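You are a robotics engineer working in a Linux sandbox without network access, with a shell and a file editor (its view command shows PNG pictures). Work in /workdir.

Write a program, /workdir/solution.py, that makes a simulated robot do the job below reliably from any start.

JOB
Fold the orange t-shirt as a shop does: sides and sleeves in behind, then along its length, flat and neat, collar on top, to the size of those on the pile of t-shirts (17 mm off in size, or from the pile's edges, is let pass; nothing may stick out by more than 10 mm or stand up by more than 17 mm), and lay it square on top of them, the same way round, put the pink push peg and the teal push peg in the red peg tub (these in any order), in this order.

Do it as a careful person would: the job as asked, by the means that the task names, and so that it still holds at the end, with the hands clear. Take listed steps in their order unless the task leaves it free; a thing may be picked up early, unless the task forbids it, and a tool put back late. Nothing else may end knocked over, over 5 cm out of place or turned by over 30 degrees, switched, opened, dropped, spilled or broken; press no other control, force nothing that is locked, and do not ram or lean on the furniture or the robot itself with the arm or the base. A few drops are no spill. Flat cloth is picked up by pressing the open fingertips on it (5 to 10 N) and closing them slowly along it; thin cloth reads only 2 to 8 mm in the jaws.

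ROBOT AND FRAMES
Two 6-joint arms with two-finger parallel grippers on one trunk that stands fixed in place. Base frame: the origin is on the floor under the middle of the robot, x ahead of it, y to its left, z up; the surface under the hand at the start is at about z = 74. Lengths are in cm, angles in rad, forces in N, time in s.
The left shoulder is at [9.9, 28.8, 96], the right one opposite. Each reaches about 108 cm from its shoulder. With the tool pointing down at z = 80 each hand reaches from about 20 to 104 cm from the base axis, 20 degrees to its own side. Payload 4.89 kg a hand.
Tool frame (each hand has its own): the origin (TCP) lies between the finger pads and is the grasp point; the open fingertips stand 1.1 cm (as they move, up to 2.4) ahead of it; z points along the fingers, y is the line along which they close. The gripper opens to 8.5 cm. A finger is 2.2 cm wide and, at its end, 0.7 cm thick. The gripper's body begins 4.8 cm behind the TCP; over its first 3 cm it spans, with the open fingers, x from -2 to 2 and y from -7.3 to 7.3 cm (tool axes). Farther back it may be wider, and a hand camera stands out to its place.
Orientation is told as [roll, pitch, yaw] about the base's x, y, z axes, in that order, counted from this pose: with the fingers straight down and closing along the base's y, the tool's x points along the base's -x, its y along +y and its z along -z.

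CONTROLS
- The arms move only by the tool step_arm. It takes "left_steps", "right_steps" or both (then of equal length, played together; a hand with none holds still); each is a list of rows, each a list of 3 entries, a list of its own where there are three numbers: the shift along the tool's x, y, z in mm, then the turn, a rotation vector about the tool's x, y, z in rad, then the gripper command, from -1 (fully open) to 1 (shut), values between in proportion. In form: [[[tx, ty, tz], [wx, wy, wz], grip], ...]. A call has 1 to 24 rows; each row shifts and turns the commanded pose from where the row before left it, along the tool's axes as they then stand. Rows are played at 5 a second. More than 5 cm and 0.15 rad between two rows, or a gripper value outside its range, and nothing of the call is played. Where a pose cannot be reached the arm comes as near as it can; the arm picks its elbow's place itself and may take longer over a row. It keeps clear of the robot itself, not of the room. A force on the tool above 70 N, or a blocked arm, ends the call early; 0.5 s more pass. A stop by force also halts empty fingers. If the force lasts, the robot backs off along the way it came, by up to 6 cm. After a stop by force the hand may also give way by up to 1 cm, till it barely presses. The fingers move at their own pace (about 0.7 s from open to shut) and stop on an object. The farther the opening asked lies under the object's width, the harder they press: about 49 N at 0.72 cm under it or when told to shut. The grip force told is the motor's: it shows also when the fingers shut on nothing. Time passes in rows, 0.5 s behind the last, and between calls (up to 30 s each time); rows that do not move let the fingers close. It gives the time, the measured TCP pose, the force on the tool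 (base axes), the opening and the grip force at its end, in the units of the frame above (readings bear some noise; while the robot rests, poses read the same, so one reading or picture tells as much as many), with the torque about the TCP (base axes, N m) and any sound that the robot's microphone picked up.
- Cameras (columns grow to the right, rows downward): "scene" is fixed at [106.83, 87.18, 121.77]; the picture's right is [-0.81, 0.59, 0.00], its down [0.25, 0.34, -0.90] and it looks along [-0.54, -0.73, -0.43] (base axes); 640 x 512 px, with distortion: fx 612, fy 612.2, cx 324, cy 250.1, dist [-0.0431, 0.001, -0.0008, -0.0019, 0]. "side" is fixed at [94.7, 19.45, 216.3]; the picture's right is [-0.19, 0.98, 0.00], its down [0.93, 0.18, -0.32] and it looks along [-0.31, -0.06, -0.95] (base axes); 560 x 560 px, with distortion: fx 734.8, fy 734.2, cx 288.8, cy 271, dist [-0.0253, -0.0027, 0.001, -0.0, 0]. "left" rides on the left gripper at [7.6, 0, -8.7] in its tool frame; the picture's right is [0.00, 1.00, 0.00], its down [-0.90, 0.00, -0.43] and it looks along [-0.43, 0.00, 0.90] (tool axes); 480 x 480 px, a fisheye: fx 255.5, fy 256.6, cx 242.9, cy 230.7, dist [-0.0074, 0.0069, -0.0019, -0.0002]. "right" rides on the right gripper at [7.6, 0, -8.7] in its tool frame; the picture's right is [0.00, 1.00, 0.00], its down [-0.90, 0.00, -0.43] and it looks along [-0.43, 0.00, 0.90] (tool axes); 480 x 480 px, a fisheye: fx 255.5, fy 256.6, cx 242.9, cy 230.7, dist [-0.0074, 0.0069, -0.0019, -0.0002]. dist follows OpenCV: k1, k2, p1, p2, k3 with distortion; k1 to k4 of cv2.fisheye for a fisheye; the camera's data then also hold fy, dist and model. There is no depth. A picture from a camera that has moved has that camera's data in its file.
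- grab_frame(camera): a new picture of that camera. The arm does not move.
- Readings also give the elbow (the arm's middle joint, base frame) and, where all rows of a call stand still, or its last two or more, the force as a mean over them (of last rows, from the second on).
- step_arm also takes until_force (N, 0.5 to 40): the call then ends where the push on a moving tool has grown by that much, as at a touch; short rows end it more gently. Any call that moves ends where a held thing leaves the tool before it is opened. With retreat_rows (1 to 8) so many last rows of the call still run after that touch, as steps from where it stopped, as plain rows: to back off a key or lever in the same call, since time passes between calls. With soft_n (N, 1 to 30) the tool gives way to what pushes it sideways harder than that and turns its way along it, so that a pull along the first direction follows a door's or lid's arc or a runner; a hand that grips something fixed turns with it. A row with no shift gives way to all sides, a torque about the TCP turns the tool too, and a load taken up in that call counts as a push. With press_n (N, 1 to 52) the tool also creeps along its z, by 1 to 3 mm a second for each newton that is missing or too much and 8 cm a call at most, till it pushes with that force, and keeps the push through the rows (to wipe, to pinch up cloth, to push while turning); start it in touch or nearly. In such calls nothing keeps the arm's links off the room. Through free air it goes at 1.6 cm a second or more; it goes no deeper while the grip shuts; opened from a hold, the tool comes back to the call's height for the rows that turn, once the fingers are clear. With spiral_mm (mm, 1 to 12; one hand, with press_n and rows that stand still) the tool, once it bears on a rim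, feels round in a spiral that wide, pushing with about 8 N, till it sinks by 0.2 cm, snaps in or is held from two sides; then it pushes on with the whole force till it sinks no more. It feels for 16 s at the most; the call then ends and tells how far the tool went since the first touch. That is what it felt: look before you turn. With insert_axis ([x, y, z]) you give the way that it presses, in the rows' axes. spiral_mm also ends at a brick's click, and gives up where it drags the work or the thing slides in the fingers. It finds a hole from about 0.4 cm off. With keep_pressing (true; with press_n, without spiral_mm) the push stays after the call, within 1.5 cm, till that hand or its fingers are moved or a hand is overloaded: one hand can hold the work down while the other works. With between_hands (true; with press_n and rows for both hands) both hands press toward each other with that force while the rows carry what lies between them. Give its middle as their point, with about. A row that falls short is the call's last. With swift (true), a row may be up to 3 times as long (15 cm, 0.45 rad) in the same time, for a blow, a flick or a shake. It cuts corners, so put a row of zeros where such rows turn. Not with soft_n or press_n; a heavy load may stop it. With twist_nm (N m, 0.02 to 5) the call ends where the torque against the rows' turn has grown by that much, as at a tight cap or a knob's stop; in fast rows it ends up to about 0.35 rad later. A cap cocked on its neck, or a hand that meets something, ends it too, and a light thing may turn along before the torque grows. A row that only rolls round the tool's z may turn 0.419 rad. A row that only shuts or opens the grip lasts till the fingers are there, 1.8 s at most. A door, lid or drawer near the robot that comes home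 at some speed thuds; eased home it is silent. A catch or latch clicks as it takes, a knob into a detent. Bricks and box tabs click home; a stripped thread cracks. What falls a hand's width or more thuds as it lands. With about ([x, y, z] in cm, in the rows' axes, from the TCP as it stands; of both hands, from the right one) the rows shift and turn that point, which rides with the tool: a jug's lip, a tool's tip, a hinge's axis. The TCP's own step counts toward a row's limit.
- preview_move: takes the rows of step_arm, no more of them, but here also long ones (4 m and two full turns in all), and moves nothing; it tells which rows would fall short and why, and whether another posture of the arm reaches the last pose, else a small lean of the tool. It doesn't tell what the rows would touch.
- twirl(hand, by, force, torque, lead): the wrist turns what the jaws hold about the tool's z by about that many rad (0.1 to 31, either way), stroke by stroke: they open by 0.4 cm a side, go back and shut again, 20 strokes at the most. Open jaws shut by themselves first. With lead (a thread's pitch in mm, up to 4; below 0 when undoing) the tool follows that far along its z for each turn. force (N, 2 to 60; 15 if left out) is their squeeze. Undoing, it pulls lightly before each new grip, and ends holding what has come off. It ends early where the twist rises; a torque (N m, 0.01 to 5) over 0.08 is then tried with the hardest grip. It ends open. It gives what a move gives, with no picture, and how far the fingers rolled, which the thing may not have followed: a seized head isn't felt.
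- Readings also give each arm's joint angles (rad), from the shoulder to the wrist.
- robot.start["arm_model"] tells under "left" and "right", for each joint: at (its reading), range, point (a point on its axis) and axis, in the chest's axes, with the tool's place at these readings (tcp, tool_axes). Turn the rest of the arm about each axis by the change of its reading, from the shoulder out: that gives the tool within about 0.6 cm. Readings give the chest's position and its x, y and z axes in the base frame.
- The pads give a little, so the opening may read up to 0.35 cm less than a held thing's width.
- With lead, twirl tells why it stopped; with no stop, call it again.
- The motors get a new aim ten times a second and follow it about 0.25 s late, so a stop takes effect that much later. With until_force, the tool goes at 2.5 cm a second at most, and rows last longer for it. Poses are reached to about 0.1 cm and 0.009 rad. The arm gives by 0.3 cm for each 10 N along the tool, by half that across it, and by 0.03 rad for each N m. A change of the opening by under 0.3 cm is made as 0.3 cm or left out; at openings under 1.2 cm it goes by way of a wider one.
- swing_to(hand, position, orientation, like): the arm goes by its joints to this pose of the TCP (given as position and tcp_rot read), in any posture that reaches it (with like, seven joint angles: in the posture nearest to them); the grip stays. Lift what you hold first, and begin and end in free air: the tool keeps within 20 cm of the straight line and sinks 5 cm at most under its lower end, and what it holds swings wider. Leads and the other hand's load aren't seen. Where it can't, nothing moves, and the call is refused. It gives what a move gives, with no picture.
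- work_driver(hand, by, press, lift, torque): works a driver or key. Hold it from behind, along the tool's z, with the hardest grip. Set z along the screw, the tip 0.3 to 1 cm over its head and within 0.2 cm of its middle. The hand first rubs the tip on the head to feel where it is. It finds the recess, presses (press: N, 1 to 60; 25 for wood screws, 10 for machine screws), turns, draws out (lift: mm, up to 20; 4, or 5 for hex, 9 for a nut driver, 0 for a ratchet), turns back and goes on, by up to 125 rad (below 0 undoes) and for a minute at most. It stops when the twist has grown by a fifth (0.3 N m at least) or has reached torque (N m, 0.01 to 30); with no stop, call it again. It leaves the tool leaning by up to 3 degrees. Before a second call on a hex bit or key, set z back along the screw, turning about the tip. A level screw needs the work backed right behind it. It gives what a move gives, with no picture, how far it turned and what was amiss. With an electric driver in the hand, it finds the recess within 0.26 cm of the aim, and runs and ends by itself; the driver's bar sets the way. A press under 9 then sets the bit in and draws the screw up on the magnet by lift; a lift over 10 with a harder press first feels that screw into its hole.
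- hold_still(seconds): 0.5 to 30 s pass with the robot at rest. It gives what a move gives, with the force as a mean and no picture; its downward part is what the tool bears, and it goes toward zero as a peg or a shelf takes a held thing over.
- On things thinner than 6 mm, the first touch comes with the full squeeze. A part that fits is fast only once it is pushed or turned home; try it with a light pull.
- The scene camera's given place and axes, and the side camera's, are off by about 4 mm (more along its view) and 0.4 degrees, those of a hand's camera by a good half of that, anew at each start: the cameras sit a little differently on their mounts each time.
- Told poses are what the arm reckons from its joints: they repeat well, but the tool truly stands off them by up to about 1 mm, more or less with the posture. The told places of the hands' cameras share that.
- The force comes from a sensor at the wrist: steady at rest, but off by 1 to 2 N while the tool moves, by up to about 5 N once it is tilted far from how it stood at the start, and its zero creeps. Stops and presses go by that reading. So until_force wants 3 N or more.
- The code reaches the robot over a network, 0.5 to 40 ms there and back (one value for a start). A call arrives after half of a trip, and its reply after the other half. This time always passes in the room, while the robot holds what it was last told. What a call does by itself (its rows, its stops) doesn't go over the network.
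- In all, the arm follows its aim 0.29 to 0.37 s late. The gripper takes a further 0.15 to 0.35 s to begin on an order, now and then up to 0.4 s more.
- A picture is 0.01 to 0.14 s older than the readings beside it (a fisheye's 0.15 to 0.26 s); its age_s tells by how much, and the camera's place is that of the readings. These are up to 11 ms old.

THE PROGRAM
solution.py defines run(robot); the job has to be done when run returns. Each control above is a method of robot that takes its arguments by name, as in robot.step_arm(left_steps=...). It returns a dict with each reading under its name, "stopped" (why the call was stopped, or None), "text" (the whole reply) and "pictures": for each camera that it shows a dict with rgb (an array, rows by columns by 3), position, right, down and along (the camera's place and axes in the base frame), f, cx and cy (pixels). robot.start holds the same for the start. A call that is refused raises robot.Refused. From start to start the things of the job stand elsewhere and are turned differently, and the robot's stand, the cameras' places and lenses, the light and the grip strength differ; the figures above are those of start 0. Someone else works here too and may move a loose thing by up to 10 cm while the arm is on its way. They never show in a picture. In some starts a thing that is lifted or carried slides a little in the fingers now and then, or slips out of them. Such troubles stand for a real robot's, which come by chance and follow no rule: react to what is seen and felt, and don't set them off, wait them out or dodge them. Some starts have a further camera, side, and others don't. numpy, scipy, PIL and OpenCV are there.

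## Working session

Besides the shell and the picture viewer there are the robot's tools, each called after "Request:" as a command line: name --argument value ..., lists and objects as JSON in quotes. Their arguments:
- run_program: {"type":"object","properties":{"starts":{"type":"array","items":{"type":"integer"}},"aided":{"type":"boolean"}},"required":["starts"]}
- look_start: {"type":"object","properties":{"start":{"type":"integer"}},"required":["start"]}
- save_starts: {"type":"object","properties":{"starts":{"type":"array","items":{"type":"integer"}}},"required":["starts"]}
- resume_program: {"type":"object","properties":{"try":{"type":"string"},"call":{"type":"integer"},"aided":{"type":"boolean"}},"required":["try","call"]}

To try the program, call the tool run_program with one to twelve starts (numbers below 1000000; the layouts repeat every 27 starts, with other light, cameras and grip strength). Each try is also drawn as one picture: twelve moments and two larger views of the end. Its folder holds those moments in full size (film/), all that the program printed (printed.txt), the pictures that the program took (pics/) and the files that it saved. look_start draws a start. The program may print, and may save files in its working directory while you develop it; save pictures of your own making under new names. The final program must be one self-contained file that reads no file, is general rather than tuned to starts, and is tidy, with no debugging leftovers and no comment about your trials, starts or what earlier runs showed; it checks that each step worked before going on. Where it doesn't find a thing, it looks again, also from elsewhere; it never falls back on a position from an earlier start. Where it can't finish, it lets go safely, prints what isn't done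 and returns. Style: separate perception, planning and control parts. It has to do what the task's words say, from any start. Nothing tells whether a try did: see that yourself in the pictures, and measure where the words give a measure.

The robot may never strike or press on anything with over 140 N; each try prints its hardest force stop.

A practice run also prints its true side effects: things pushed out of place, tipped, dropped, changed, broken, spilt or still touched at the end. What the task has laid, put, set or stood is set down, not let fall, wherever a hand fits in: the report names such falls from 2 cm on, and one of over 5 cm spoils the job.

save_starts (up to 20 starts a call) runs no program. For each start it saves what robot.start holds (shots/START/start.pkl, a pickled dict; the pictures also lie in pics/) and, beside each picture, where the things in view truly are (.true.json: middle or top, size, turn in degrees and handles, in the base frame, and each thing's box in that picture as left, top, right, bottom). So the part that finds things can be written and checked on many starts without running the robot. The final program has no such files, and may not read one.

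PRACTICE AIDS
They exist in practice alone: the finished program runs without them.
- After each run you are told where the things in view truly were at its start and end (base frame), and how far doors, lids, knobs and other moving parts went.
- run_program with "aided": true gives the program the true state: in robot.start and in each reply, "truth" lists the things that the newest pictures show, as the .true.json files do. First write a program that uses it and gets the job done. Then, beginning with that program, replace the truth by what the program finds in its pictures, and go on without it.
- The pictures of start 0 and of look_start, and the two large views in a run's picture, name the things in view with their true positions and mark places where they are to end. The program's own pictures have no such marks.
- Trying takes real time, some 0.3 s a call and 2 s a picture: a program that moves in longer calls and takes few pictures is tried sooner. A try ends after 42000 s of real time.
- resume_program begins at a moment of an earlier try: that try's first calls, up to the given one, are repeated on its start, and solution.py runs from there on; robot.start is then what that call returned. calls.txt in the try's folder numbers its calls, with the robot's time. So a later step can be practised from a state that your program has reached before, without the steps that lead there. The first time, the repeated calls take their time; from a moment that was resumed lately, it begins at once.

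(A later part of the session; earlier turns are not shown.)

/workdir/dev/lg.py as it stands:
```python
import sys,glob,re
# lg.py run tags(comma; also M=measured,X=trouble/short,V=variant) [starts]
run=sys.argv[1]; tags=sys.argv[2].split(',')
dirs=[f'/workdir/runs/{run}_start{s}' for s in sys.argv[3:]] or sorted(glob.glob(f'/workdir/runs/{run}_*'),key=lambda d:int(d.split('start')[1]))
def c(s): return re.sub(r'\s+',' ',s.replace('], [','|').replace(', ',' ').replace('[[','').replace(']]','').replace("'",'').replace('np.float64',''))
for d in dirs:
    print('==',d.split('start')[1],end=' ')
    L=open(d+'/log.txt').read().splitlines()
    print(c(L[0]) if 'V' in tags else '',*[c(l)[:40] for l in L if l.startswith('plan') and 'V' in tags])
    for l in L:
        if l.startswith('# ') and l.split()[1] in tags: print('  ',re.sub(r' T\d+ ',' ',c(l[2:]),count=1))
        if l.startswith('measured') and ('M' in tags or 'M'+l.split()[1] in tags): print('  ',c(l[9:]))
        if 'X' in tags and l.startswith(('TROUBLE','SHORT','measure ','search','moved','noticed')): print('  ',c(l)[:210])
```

```bash
cd /workdir; cat dev/fake3.py dev/off.py; ls runs | tail -40
```

```text
"""toy stand-in: kinematics, flat-shaded pictures, pushed pile, pegs; fake3.py [-m] [layouts]"""
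import sys,pickle,os,numpy as np,importlib.util,time,cv2
sys.path.insert(0,'/workdir/dev'); from layouts import layout; from reach1 import pile_of,EDGE
from scipy.spatial.transform import Rotation as Rot
sp=importlib.util.spec_from_file_location('sol','/workdir/solution.py'); m=importlib.util.module_from_spec(sp); sp.loader.exec_module(m)
m.FAKE=True; Frame,Box=m.Frame,m.Box; R0=np.diag([-1.,1,-1]); MOVE='-m' in sys.argv
COL={'pile':(50,90,200),'tub':(200,30,30),'pink peg':(230,130,190),'teal peg':(30,170,170),'shirt':(230,120,40)}
class Fake:
    class Refused(Exception): pass
    def __init__(s,i):
        s.start=pickle.load(open(f'/workdir/shots/{i}/start.pkl','rb')); L=layout(i%27); L.update(layout(i)); j=i%27; c,y,_=pile_of(j)
        if j==14: c=[79.7,-42]
        s.T={'pile':Box(Frame(c,np.radians(y)),22.9,18.9,6.2)}; s.edge=EDGE[j]; s.rng=np.random.default_rng(i)
        for n in ('tub','pink peg','teal peg'):
            t=L.get(m.NAMES[n]) or {14:dict(centre=(80,45),yaw=-90),16:dict(centre=(80,45),yaw=-120)}[j]; k=m.KINDS[n]; s.T[n]=Box(Frame(t['centre'],np.radians(t['yaw'])),k.length,k.width,k.top)
        c=np.array(L['orange t-shirt']['own_corners']); s.cloth=Frame((c[0]+c[1])/2,m.bearing(c[0]-c[1])-np.pi/2).world(m.SHIRT); s.stage=0; s.shut=False
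        s.cur=dict(s.start); s.t=0; s.P={h:[np.array(s.cur[h+'_position']),Rot.from_euler('xyz',s.cur[h+'_tcp_rot']).as_matrix()@R0,8.5] for h in m.HANDS}
        s.held={}; s.anchor={}; s.home=dict(s.T); s.bad=set(); s.n=0; s.pics=0; s.shuffle=s.rng.integers(3,75) if MOVE else -1; s.slip=MOVE; s.tcloth=0
        s.rays=m.pixel_rays({**s.start['pictures']['left'],'right':(1,0,0),'down':(0,1,0),'along':(0,0,1)})
    def pose(s,h):
        p,R,w=s.P[h]; return m.Pose.from_axes(p+2.4*R[:,2],R,w,0)
    def physics(s):
        Q={h:s.pose(h) for h in m.HANDS}; f=m.fault([Q],margin=-.3)
        if f: s.bad.add(f[:18]+'@%d'%s.stage)
        shut=all(q.width<.1 for q in Q.values())
        if s.shut and not shut:
            s.stage+=1; fl=s.flip; G=fl.target; R=lambda a,b:np.array([(a,9.3),(b,9.3),(b,-9.3),(a,-9.3)])
            s.cloth=[G.world(m.half_folded(fl.side)),G.world(R(0,43)),G.world(R(19.5,43)),None][min(s.stage,4)-1]
        s.shut=shut
        for h,q in Q.items():
            R=s.P[h][1]
            for n in m.PEGS:
                b=s.T[n]; l=b.frame.local(q.tip)
                if h not in s.held and q.width<1.9 and abs(l[0])<4 and abs(l[1])<1.2 and q.tip[2]<75.7 and not shut: s.held[h]=(n,R.T@(b.frame.o-q.tip),R.T@b.frame.u)
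            if h in s.held:
                n,o,u=s.held[h]; o=q.tip+R@o; drop=s.slip and o[2]>76 and s.rng.random()<.05; s.T[n]=s.T[n]._replace(frame=Frame(o,m.bearing(R@u),o[2]))
                if q.width>2.1 or drop:
                    if o[2]>75.2: s.bad.add('slipped' if drop else 'fall %.1f'%(o[2]-74)); s.slip=False
                    del s.held[h]; s.T[n]=s.T[n]._replace(frame=Frame(o,m.bearing(R@u)))
            for n,b in s.T.items():
                inside=n=='tub' and b.distance(q.tip[None,:2])[0]==0
                if n!='pile' and not inside and m.hand_room(q,[b])<-.2 and not(n in m.PEGS and b.distance(q.tip[None,:2])[0]<.3): s.bad.add('hit '+n+'@%d'%s.stage)
            for _ in range(8):
              for k in (1,-1):
                ahead=R[:,0]*np.sign(R[:2,0]@(s.T['pile'].frame.o-q.tip)[:2])
                p=q.tip-m.shortening(q.width)*R[:,2]+k*(q.width/2+.35)*R[:,1]+1.1*ahead; b=s.T['pile']; F=b.frame; l=F.local(p); pen=np.array([11.45,9.45])-abs(l)
                if p[2]>80 or pen.min()<-.05: s.anchor.pop((h,k),0); continue
                if p[2]>76.3: s.bad.add('pile high')
                a=pen.argmin()
                if (h,k) not in s.anchor: e=l.copy(); e[a]+=np.sign(l[a])*pen[a]; s.anchor[h,k]=e
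                r=s.anchor[h,k]; rp=np.array([-r[1],r[0]])/9; f=np.linalg.solve(np.eye(2)+np.outer(rp,rp),l-r)
                if f[a]*r[a]>=0: s.anchor.pop((h,k)); continue
                f[1-a]=np.clip(f[1-a],-abs(f[a]),abs(f[a])); s.T['pile']=b._replace(frame=F.moved(*f,rp@f/9))
        for n in m.PEGS:
            if m.room(s.T['pile'].outline(),[s.T[n]])==0 and s.T[n].frame.o[2]<80: s.bad.add('pile hits '+n)
    def step_arm(s,until_force=None,press_n=None,**kw):
        n=len(kw.get('left_steps') or kw['right_steps']); assert 0<n<=24; stopped=None; s.n+=1
        if s.n==s.shuffle:
            k=s.rng.choice(['tub','pink peg','teal peg','pile']); b=s.T[k]
            for _ in range(30):
                c=b._replace(frame=Frame(b.frame.o+s.rng.uniform(5,10)*m.heading(s.rng.uniform(0,7)),b.frame.yaw))
                if k not in [x[0] for x in s.held.values()] and m.room(c.outline(),[x for j,x in s.T.items() if j!=k])>2 and c.outline()[:,0].min()>s.edge+1 and (s.cloth is None or m.room(s.cloth,[c])>2): s.T[k]=s.home[k]=c; s.bad.add(f'(moved {k} @{s.stage})'); break
        for i in range(n):
            for h in m.HANDS:
                if h+'_steps' in kw: t,w,g=kw[h+'_steps'][i]; assert np.linalg.norm(t)<=50 and np.linalg.norm(w)<=.15 and abs(g)<=1,(t,w)
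            sub=4 if min(s.P[h][0][2] for h in m.HANDS)<82 else 1; old={h:list(v) for h,v in s.P.items()}
            for j in range(1,sub+1):
                for h in m.HANDS:
                    if h+'_steps' in kw:
                        t,w,g=kw[h+'_steps'][i]; p,R,_=old[h]; s.P[h]=[p+R@t/10*j/sub,R@Rot.from_rotvec(np.array(w)*j/sub).as_matrix(),(1-g)*4.25]
                s.physics()
                if until_force and any(s.T[x[0]].frame.o[2]<74+.3*(s.T['tub'].distance(s.T[x[0]].frame.o[None,:2])[0]==0) for x in s.held.values()): stopped='touch'; break
            if stopped: break
        s.t+=.5+.2*n; s.cur=dict(s.cur,clock=s.t,stopped=stopped,text='')
        for h,(p,R,w) in s.P.items():
            s.cur[h+'_position']=p.round(2).tolist(); s.cur[h+'_tcp_rot']=Rot.from_matrix(R@R0).as_euler('xyz').round(3).tolist(); s.cur[h+'_grip_width']=1.9 if h in s.held else .3 if s.shut else w
        return s.cur
    def grab_frame(s,camera):
        p,R,_=s.P[camera]; s.pics+=1; c=dict(s.start['pictures'][camera],position=p+R@(7.6,0,-8.7),right=R[:,1],down=R@(-.9036,0,-.4285),along=R@(-.4285,0,.9036))
        A=np.array([c['right'],c['down'],c['along']]); d=s.rays@A; sl=d[...,:2]/np.maximum(-d[...,2:],1e-3); g=lambda z:c['position'][:2]+sl*(c['position'][2]-74-z)
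        im=np.zeros((480,480,3),'u1'); im[:]=(120,70,90); im[g(0)[...,0]>s.edge]=200
        def draw(P,z,col):
            q=(np.c_[m.along_outline(P,.7),np.full(len(m.along_outline(P,.7)),74+z)]-c['position'])@A.T; r=np.hypot(q[:,0],q[:,1]); th=np.arctan2(r,q[:,2]); th=th*np.polyval([*c['dist'][::-1],1],th**2)
            cv2.fillPoly(im,[np.int32((q[:,:2]/r[:,None]*th[:,None]*(c['f'],c['fy'])+(c['cx'],c['cy']))*16)],col,shift=4)
        if s.cloth is not None: draw(s.cloth,[.3,.4,.5,1.2][s.stage],COL['shirt'])
        for n in ('pile','tub',*m.PEGS):
            b=s.T[n]
            for z in np.linspace(4.1*(n=='pile'),b.top,5): draw(b.outline(),z+b.frame.o[2]-74,COL[n])
        if s.cloth is None:
            for z in (6.3,7.2,8.2): draw(s.T['pile'].outline(),z,COL['shirt'])
        return {'pictures':{camera:dict(c,rgb=im)}}
os.makedirs('/tmp/fk',exist_ok=True); os.chdir('/tmp/fk'); open('log.txt','w')
for i in [int(a) for a in sys.argv[1:] if a[0]!='-'] or range(27):
    f=Fake(i); m.planned=lambda job,shirt,flip:setattr(f,'flip',flip); t0=time.time(); m.log('=====',i); m.PAR.clear(); m.run(f)
    print(i,'t%.0f calls %d pics %d'%(f.t,f.n,f.pics),'stage',f.stage,'pile %.1f'%m.displacement(f.T['pile'],f.home['pile']),'pegs',[np.round(f.T['tub'].frame.local(f.T[n].frame.o),1).tolist() for n in m.PEGS],sorted(f.bad),'%.0fs'%(time.time()-t0),flush=True)
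import sys,json,glob,numpy as np,cv2,importlib.util
sp=importlib.util.spec_from_file_location('sol','/workdir/solution.py'); m=importlib.util.module_from_spec(sp); sp.loader.exec_module(m)
def cam(p):
    c=json.load(open(p[:-4]+'.json')); c['rgb']=cv2.imread(p)[...,::-1]; return c
def pic(p): return m.Picture(cam(p))
def plan(d):
    import re
    l=[l for l in open(d+'/log.txt') if l.startswith('plan')][-1]; n=[float(x) for x in re.findall(r'-?\d+\.?\d*',l)]
    edge=m.Frame((n[4],0),n[5]); return edge,m.Frame(n[1:3],n[5]+np.pi),int(n[0])
def plot(pts,F,u0=20,half=26,S=390,txt=''):
    im=np.full((S,S,3),255,'u1'); k=S/half/2
    for g in range(-50,60,5): cv2.line(im,(0,int(S/2-(g-u0)*k)),(S,int(S/2-(g-u0)*k)),(225,)*3); cv2.line(im,(int(S/2-g*k),0),(int(S/2-g*k),S),(225,)*3)
    for P,col in zip(pts,((0,0,255),(255,0,0),(0,150,0),(0,0,0))):
        for u,v in F.local(P): cv2.circle(im,(int(S/2-v*k),int(S/2-(u-u0)*k)),0,col)
    cv2.putText(im,txt,(3,14),0,.5,(0,0,0),1); return im
013_start20
013_start23
013_start32
013_start5
013_start59
013_start7
013_start86
013_start9
014_start5
015_start13
015_start15
015_start21
015_start25
015_start5
015_start7
016_start0
016_start1
016_start13
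016_start17
016_start2
016_start20
016_start24
016_start32
016_start5
016_start59
016_start7
016_start9
017_start0
017_start1
017_start13
017_start17
017_start2
017_start20
017_start24
017_start32
017_start5
017_start59
017_start7
017_start9
018_start5
```

```bash
cd /workdir; python3 dev/lg.py 017 V,MT4,MT7,MT8,T4,T7,T8 | cut -c1-260; grep -h "located pile" runs/017_*/log.txt | head -40
```

```text
== 0 {B: {wide: 3.6} T: {low: 3.0} X: {pat: 10}} plan right -1 [83.92 4.25 74. ] edge 45.
   T4 own 6.8 1.8 1.9|7.8 -1.4 1.5|2.1 6.1 1.7|-0.3 -3.5 1.5 cor 8.6 -9.0 2.0|8.7 7.7 1.2|-9.2 10.1 1.5|-10.5 -7.7 1.9 neck [5.5 -1.1 3.3] mid [-1.1 0.5 1.5] top 5.8 0.24
   T4 [-9.33 1.41] -5.9 w [19.19 18.4 17.61] skew -0.20 far [ 8.34 9.1 10.58] pile ([73.6 -40.4 79.2] 30.0)
   T4 own 6.8 1.8 1.9|7.8 -1.4 1.5|2.1 6.1 1.7|-0.3 -3.5 1.5 cor 8.6 -9.0 2.0|8.7 7.7 1.2|-9.2 10.1 1.5|-10.5 -7.7 1.9 neck [5.5 -1.1 3.3] mid [-1.1 0.5 1.5] top 5.8 0.24
   T7 own 7.0 1.8 1.7|7.9 -1.3 1.4|2.2 6.1 1.7|-0.3 -3.5 1.5 cor 9.0 -9.0 1.9|9.4 7.7 2.0|-9.3 9.8 1.2|-11.0 -7.7 1.4 neck [9.7 -0.7 0.3] mid [-1.0 0.5 1.3] top 3.2 0.26
   T7 [-10.27 1.55] -5.9 w [18.96 18.52 18.08] skew -0.16 far [ 9.7 10.5 11.22] pile ([73.6 -40.4 79.2] 30.0)
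== 1 {A: {on: 37.2} T: {pitch: 0.9 low: 4.5}} plan left 1 [93.12 -5.88 74. ] edge 55.9
== 2 {B: {up: 3.5} T: {end: 1.9}} plan left 1 [78.59 2.46 74. ] edge 40.59
   T4 own 9.1 1.5 2.0|7.7 -3.5 1.0|1.5 5.1 0.9|2.1 -5.3 1.5 cor 10.2 8.1 1.1|-9.0 10.5 0.0|-10.1 -8.3 2.4|7.4 -8.6 2.0 neck [8.3 0.5 2.5] mid [-0.8 0.5 1.3] top 4.9 0.26
   T4 [-9.22 0.88] -2.6 w [19.2 18.7 18.19] skew 0.61 far [ 8.96 9.59 10.13] pile ([57.2 -39.9 79.2] -23.0)
   T4 own 9.1 1.5 2.0|7.7 -3.5 1.0|1.5 5.1 0.9|2.1 -5.3 1.5 cor 10.2 8.1 1.1|-9.0 10.5 0.0|-10.1 -8.3 2.4|7.4 -8.6 2.0 neck [8.3 0.5 2.5] mid [-0.8 0.5 1.3] top 4.9 0.26
== 5 {X: {pat: 6 shift: (1 -1.5 0 -0.6)}} plan right -1 [78.67 3.91 74. ] edge 40.
   T4 own 8.2 2.9 1.8|7.5 -2.4 1.1|2.8 5.6 2.3|0.2 -4.6 1.0 cor 8.8 -8.0 1.9|8.2 9.0 0.3|-10.2 10.0 1.4|-11.6 -7.8 1.4 neck [8.1 1.0 3.7] mid [-1.2 0.4 1.4] top 5.3 0.26
   T4 [-10.14 0.45] -3.9 w [18.72 18.02 17.31] skew -0.02 far [ 8.21 9.69 10.84] pile ([65.6 -40.3 79.2] 30.0)
   T4 own 8.2 2.9 1.8|7.5 -2.4 1.1|2.8 5.6 2.3|0.2 -4.6 1.0 cor 8.8 -8.0 1.9|8.2 9.0 0.3|-10.2 10.0 1.4|-11.6 -7.8 1.4 neck [8.1 1.0 3.7] mid [-1.2 0.4 1.4] top 5.3 0.26
   T7 own 8.2 2.9 1.7|7.5 -2.4 1.1|2.8 5.6 2.3|0.2 -4.6 1.0 cor 8.8 -8.0 1.7|8.2 9.0 0.2|-10.3 9.8 1.2|-11.7 -7.8 1.1 neck [8.4 1.0 3.5] mid [-1.2 0.5 1.3] top 5.2 0.26
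   T7 [-10.74 0.53] -3.8 w [18.22 17.95 17.68] skew -0.03 far [ 8.62 9.73 10.81] pile ([65.7 -40.3 79.2] 30.0)
   T8 own 8.7 2.2 1.3|8.0 -3.1 1.0|3.5 4.7 2.2|0.7 -5.2 1.0 cor 8.6 -9.0 1.3|8.4 8.6 0.2|-9.4 9.0 1.6|-11.0 -8.3 1.1 neck [8.9 0.1 3.2] mid [-0.7 -0.2 1.3] top 4.5 0.25
   T8 [-10.28 -0.17] -4.7 w [17.53 17.62 17.7 ] skew 0.10 far [ 9.19 10.23 11.34] pile ([65.7 -40.3 79.2] 30.0)
== 7 {B: {track: [(3 1.0) (3.5 4) (3.5 8)]} T: {last: -0.2}} plan left 1 [79.14 1.07 74. ] edge 41.14
   T4 own -4.7 19.3 -5.0|1.0 14.3 -5.2|-2.4 -7.4 0.8|0.6 5.8 0.5 cor 11.7 4.5 1.3|-9.5 21.4 -5.7|-14.9 10.6 -3.2|8.4 -9.2 2.0 neck [10.1 -0.5 0.2] mid [-3.1 4.2 0.0] top 4.1 0.35
   T4 [-10.09 5.48] -18.1 w [24.07 21.01 17.95] skew -3.79 far [ 9.76 10.48 11.73] pile ([69.1 -41.2 79.2] 24.0)
   T4 own -4.7 19.3 -5.0|1.0 14.3 -5.2|-2.4 -7.4 0.8|0.6 5.8 0.5 cor 11.7 4.5 1.3|-9.5 21.4 -5.7|-14.9 10.6 -3.2|8.4 -9.2 2.0 neck [10.1 -0.5 0.2] mid [-3.1 4.2 0.0] top 4.1 0.35
== 9 {B: {inset: -1.0 roll: 0 jaws: 2.6} T: {pitch: 0.8}} plan left 1 [88.49 0.33 74. ] edge 50.49
== 13 {B: {inset: -1.6 jaws: 3.2} T: {bite: 1.5}} plan left 1 [84.14 -4.39 74. ] edge 46.1
   T4 own 7.9 4.4 1.2|6.7 -5.8 0.7|2.3 3.1 1.0|3.1 -4.8 1.8 cor 9.6 -7.3 1.6|10.3 8.6 1.7|-10.0 10.3 0.5|-11.6 -8.2 1.3 neck [10.5 -0.1 0.8] mid [-1.0 0.3 1.3] top 3.7 0.29
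   T4 [-11.22 0.77] -3.7 w [19.24 19.29 19.33] skew 0.31 far [10.31 11.08 11.76] pile ([73.5 -39.2 79.2] 35.0)
   T4 own 7.9 4.4 1.2|6.7 -5.8 0.7|2.3 3.1 1.0|3.1 -4.8 1.8 cor 9.6 -7.3 1.6|10.3 8.6 1.7|-10.0 10.3 0.5|-11.6 -8.2 1.3 neck [10.5 -0.1 0.8] mid [-1.0 0.3 1.3] top 3.7 0.29
== 17 {T: {pitch: 0.9}} plan left 1 [93.62 1.03 74. ] edge 55.62
   T4 own 7.6 1.3 1.0|7.5 -3.4 1.0|-0.6 4.4 1.6|0.9 -5.2 1.6 cor 10.7 -5.3 2.7|9.2 7.8 1.7|-10.4 9.5 1.5|-11.0 -9.1 0.4 neck [9.7 -1.1 0.2] mid [-1.5 0.2 1.3] top 4.1 0.26
   T4 [-10.7 -0.2] 0.3 w [19.76 18.94 18.12] skew 0.58 far [ 8.83 10.25 11.43] pile ([72.7 -29.9 79.2] 1.0)
   T4 own 7.6 1.3 1.0|7.5 -3.4 1.0|-0.6 4.4 1.6|0.9 -5.2 1.6 cor 10.7 -5.3 2.7|9.2 7.8 1.7|-10.4 9.5 1.5|-11.0 -9.1 0.4 neck [9.7 -1.1 0.2] mid [-1.5 0.2 1.3] top 4.1 0.26
== 20 {B: {inset: -0.3} C: {inset: -0.4} X: {shift: (1.5 0 -0.06 -0.9)}} plan left 1 [83.87 2.55 74. ] edge 45.87
   T4 own 8.6 2.4 0.8|8.0 -3.3 0.9|0.5 4.5 1.0|2.4 -5.4 1.9 cor 9.8 8.7 2.4|-9.7 10.1 0.5|-10.7 -8.4 2.3|9.4 -7.9 2.7 neck [10.5 -0.3 1.3] mid [-0.8 0.1 1.2] top 3.5 0.27
   T4 [-10.67 0.25] -1.4 w [19.17 18.92 18.67] skew 0.01 far [10.18 11.07 11.95] pile ([70.1 -34.0 79.2] -1.0)
   T4 own 8.6 2.4 0.8|8.0 -3.3 0.9|0.5 4.5 1.0|2.4 -5.4 1.9 cor 9.8 8.7 2.4|-9.7 10.1 0.5|-10.7 -8.4 2.3|9.4 -7.9 2.7 neck [10.5 -0.3 1.3] mid [-0.8 0.1 1.2] top 3.5 0.27
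   T8 own 9.0 2.4 0.7|8.4 -3.4 1.0|1.2 4.5 1.0|2.9 -5.3 1.8 cor 10.5 9.0 1.5|-8.6 10.3 0.6|-9.9 -8.1 2.5|10.0 -8.3 1.2 neck [11.1 -0.5 0.8] mid [-0.1 0.2 1.2] top 3.2 0.27
   T8 [-9.65 0.45] -2.6 w [19.21 19.15 19.08] skew 0.08 far [10.82 11.46 12.41] pile ([70.1 -34.0 79.2] -1.0)
== 24 {B: {jaws: 3.2} C: {jaws: 3.2} T: {pitch: 0.9 low: 3.2}} plan left 1 [88.84 -1.72 74. ] edge 50.8
   T4 own 8.1 2.5 0.7|7.5 -4.6 1.0|-1.0 5.4 1.0|0.9 -5.7 1.6 cor 6.6 -9.3 1.1|8.5 9.2 1.5|-10.5 9.8 1.8|-11.0 -8.6 2.0 neck [8.6 -0.8 0.2] mid [-2.1 0.1 1.3] top 3.8 0.26
   T4 [-10.45 0.18] -1.0 w [18.98 18.71 18.43] skew 0.05 far [ 7.94 8.82 10. ] pile ([83.6 -11.5 79.2] 1.0)
   T4 own 8.1 2.5 0.7|7.5 -4.6 1.0|-1.0 5.4 1.0|0.9 -5.7 1.6 cor 6.6 -9.3 1.1|8.5 9.2 1.5|-10.5 9.8 1.8|-11.0 -8.6 2.0 neck [8.6 -0.8 0.2] mid [-2.1 0.1 1.3] top 3.8 0.26
== 32 {A: {on: 37.2} T: {low: 4.5 pitch: 0.6} X: {shift: (-1.5 0 0.06 -0.3)}} plan right -1 [78.37 3.82 74. ] edge 41.
   T4 own 0.3 21.2 -5.1|5.0 17.0 -5.8|-6.9 0.7 2.1|-10.4 14.8 -5.0 cor 9.8 12.7 -5.3|-4.3 24.1 -5.4|-14.8 10.3 -2.6|2.4 -8.9 1.2 neck [5.4 0.9 0.2] mid [-4.2 6.2 -0.8] top 3.9 0.34
   T4 own 0.3 21.2 -5.1|5.0 17.0 -5.8|-6.9 0.7 2.1|-10.4 14.8 -5.0 cor 9.8 12.7 -5.3|-4.3 24.1 -5.4|-14.8 10.3 -2.6|2.4 -8.9 1.2 neck [5.4 0.9 0.2] mid [-4.2 6.2 -0.8] top 3.9 0.34
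   T8 own 0.1 21.1 -5.1|4.6 16.7 -5.6|-7.7 0.8 1.8|-11.1 15.2 -5.3 cor 8.9 12.1 -5.3|-4.3 24.1 -5.4|-15.2 10.2 -3.5|-3.9 -8.7 0.6 neck [4.5 1.5 0.2] mid [-5.0 6.3 -1.0] top 3.5 0.34
== 59 {A: {on: 39.2} C: {hem: 39.8} T: {low: 3.2 track: [(1 0) (5 0) (5.5 4) (4.5 9)]}} plan right -1 [79.95 5.36 74. ] edge 40.
located pile [ 73.63 -40.06] 31.8 ([73.6, -40.4, 79.2], 30.0)
located pile [ 73.63 -40.13] 31.9 ([73.6, -40.4, 79.2], 30.0)
located pile [ 76.72 -43.54] 32.6 ([76.8, -43.2, 79.2], 31.0)
located pile [ 73.45 -39.47] 37.0 ([73.5, -39.2, 79.2], 35.0)
located pile [ 73.43 -39.52] 37.0 ([73.5, -39.2, 79.2], 35.0)
located pile [ 73.44 -39.44] 34.4 ([73.5, -39.2, 79.2], 35.0)
located pile [ 76.01 -43.72] 29.9 ([76.1, -43.6, 79.2], 33.0)
located pile [ 73.51 -36.75] -1.8 ([73.8, -36.4, 79.2], -2.0)
located pile [ 72.44 -30.3 ] 1.1 ([72.7, -29.9, 79.2], 1.0)
located pile [ 72.42 -30.38] 2.1 ([72.7, -29.9, 79.2], 1.0)
located pile [ 72.26 -30.81] 0.2 ([72.7, -29.9, 79.2], 1.0)
located pile [ 72.34 -30.76] 0.1 ([72.7, -29.9, 79.2], 1.0)
located pile [ 72.62 -37.62] -3.0 ([73.0, -36.7, 79.2], -2.0)
located pile [ 73.57 -50.18] -25.7 ([74.0, -50.4, 79.2], -26.0)
located pile [ 56.61 -39.7 ] -22.2 ([57.2, -39.9, 79.2], -23.0)
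located pile [ 56.69 -39.73] -21.7 ([57.2, -39.9, 79.2], -23.0)
located pile [ 56.44 -38.96] -22.9 ([57.2, -39.9, 79.2], -23.0)
located pile [ 72.83 -48.99] -23.9 ([73.6, -49.6, 79.2], -21.0)
located pile [ 69.81 -34.04] -0.2 ([70.1, -34.0, 79.2], -1.0)
located pile [ 69.82 -34.14] -0.2 ([70.1, -34.0, 79.2], -1.0)
located pile [ 89.99 -50.68] 14.7 ([90.6, -50.4, 79.2], 14.0)
located pile [ 83.02 -26.31] -2.9 ([83.7, -26.2, 79.2], -4.0)
located pile [ 83.03 -11.62] 0.8 ([83.6, -11.5, 79.2], 1.0)
located pile [ 83.03 -11.69] 2.0 ([83.6, -11.5, 79.2], 1.0)
located pile [ 81.89 -11.8 ] 0.1 ([83.6, -11.5, 79.2], 1.0)
located pile [ 89.68 -42.71] 32.1 ([91.1, -41.7, 79.2], 32.0)
located pile [ 91.36 -52.01] 22.9 ([93.0, -51.2, 79.2], 23.0)
located pile [ 90.75 -50.84] 23.4 ([92.3, -50.2, 79.2], 23.0)
located pile [ 65.44 -40.35] 31.0 ([65.6, -40.3, 79.2], 30.0)
located pile [ 65.48 -40.35] 30.7 ([65.6, -40.3, 79.2], 30.0)
located pile [ 65.75 -40.55] 30.5 ([65.6, -40.3, 79.2], 30.0)
located pile [ 65.76 -40.55] 30.6 ([65.6, -40.3, 79.2], 30.0)
located pile [ 72.66 -46.72] 22.0 ([72.8, -46.8, 79.2], 20.0)
located pile [ 69.04 -40.97] 25.0 ([69.1, -41.2, 79.2], 24.0)
located pile [ 69.01 -41.07] 25.4 ([69.1, -41.2, 79.2], 24.0)
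located pile [ 68.51 -37.93] 20.6 ([69.1, -41.2, 79.2], 24.0)
located pile [ 68.3  -37.93] 20.7 ([69.1, -41.2, 79.2], 24.0)
located pile [ 78.32 -46.94] 8.7 ([78.4, -46.8, 79.2], 8.0)
located pile [ 73.75 -32.67] 12.0 ([73.8, -32.6, 79.2], 11.0)
located pile [ 73.77 -32.64] 11.4 ([73.8, -32.6, 79.2], 11.0)
```

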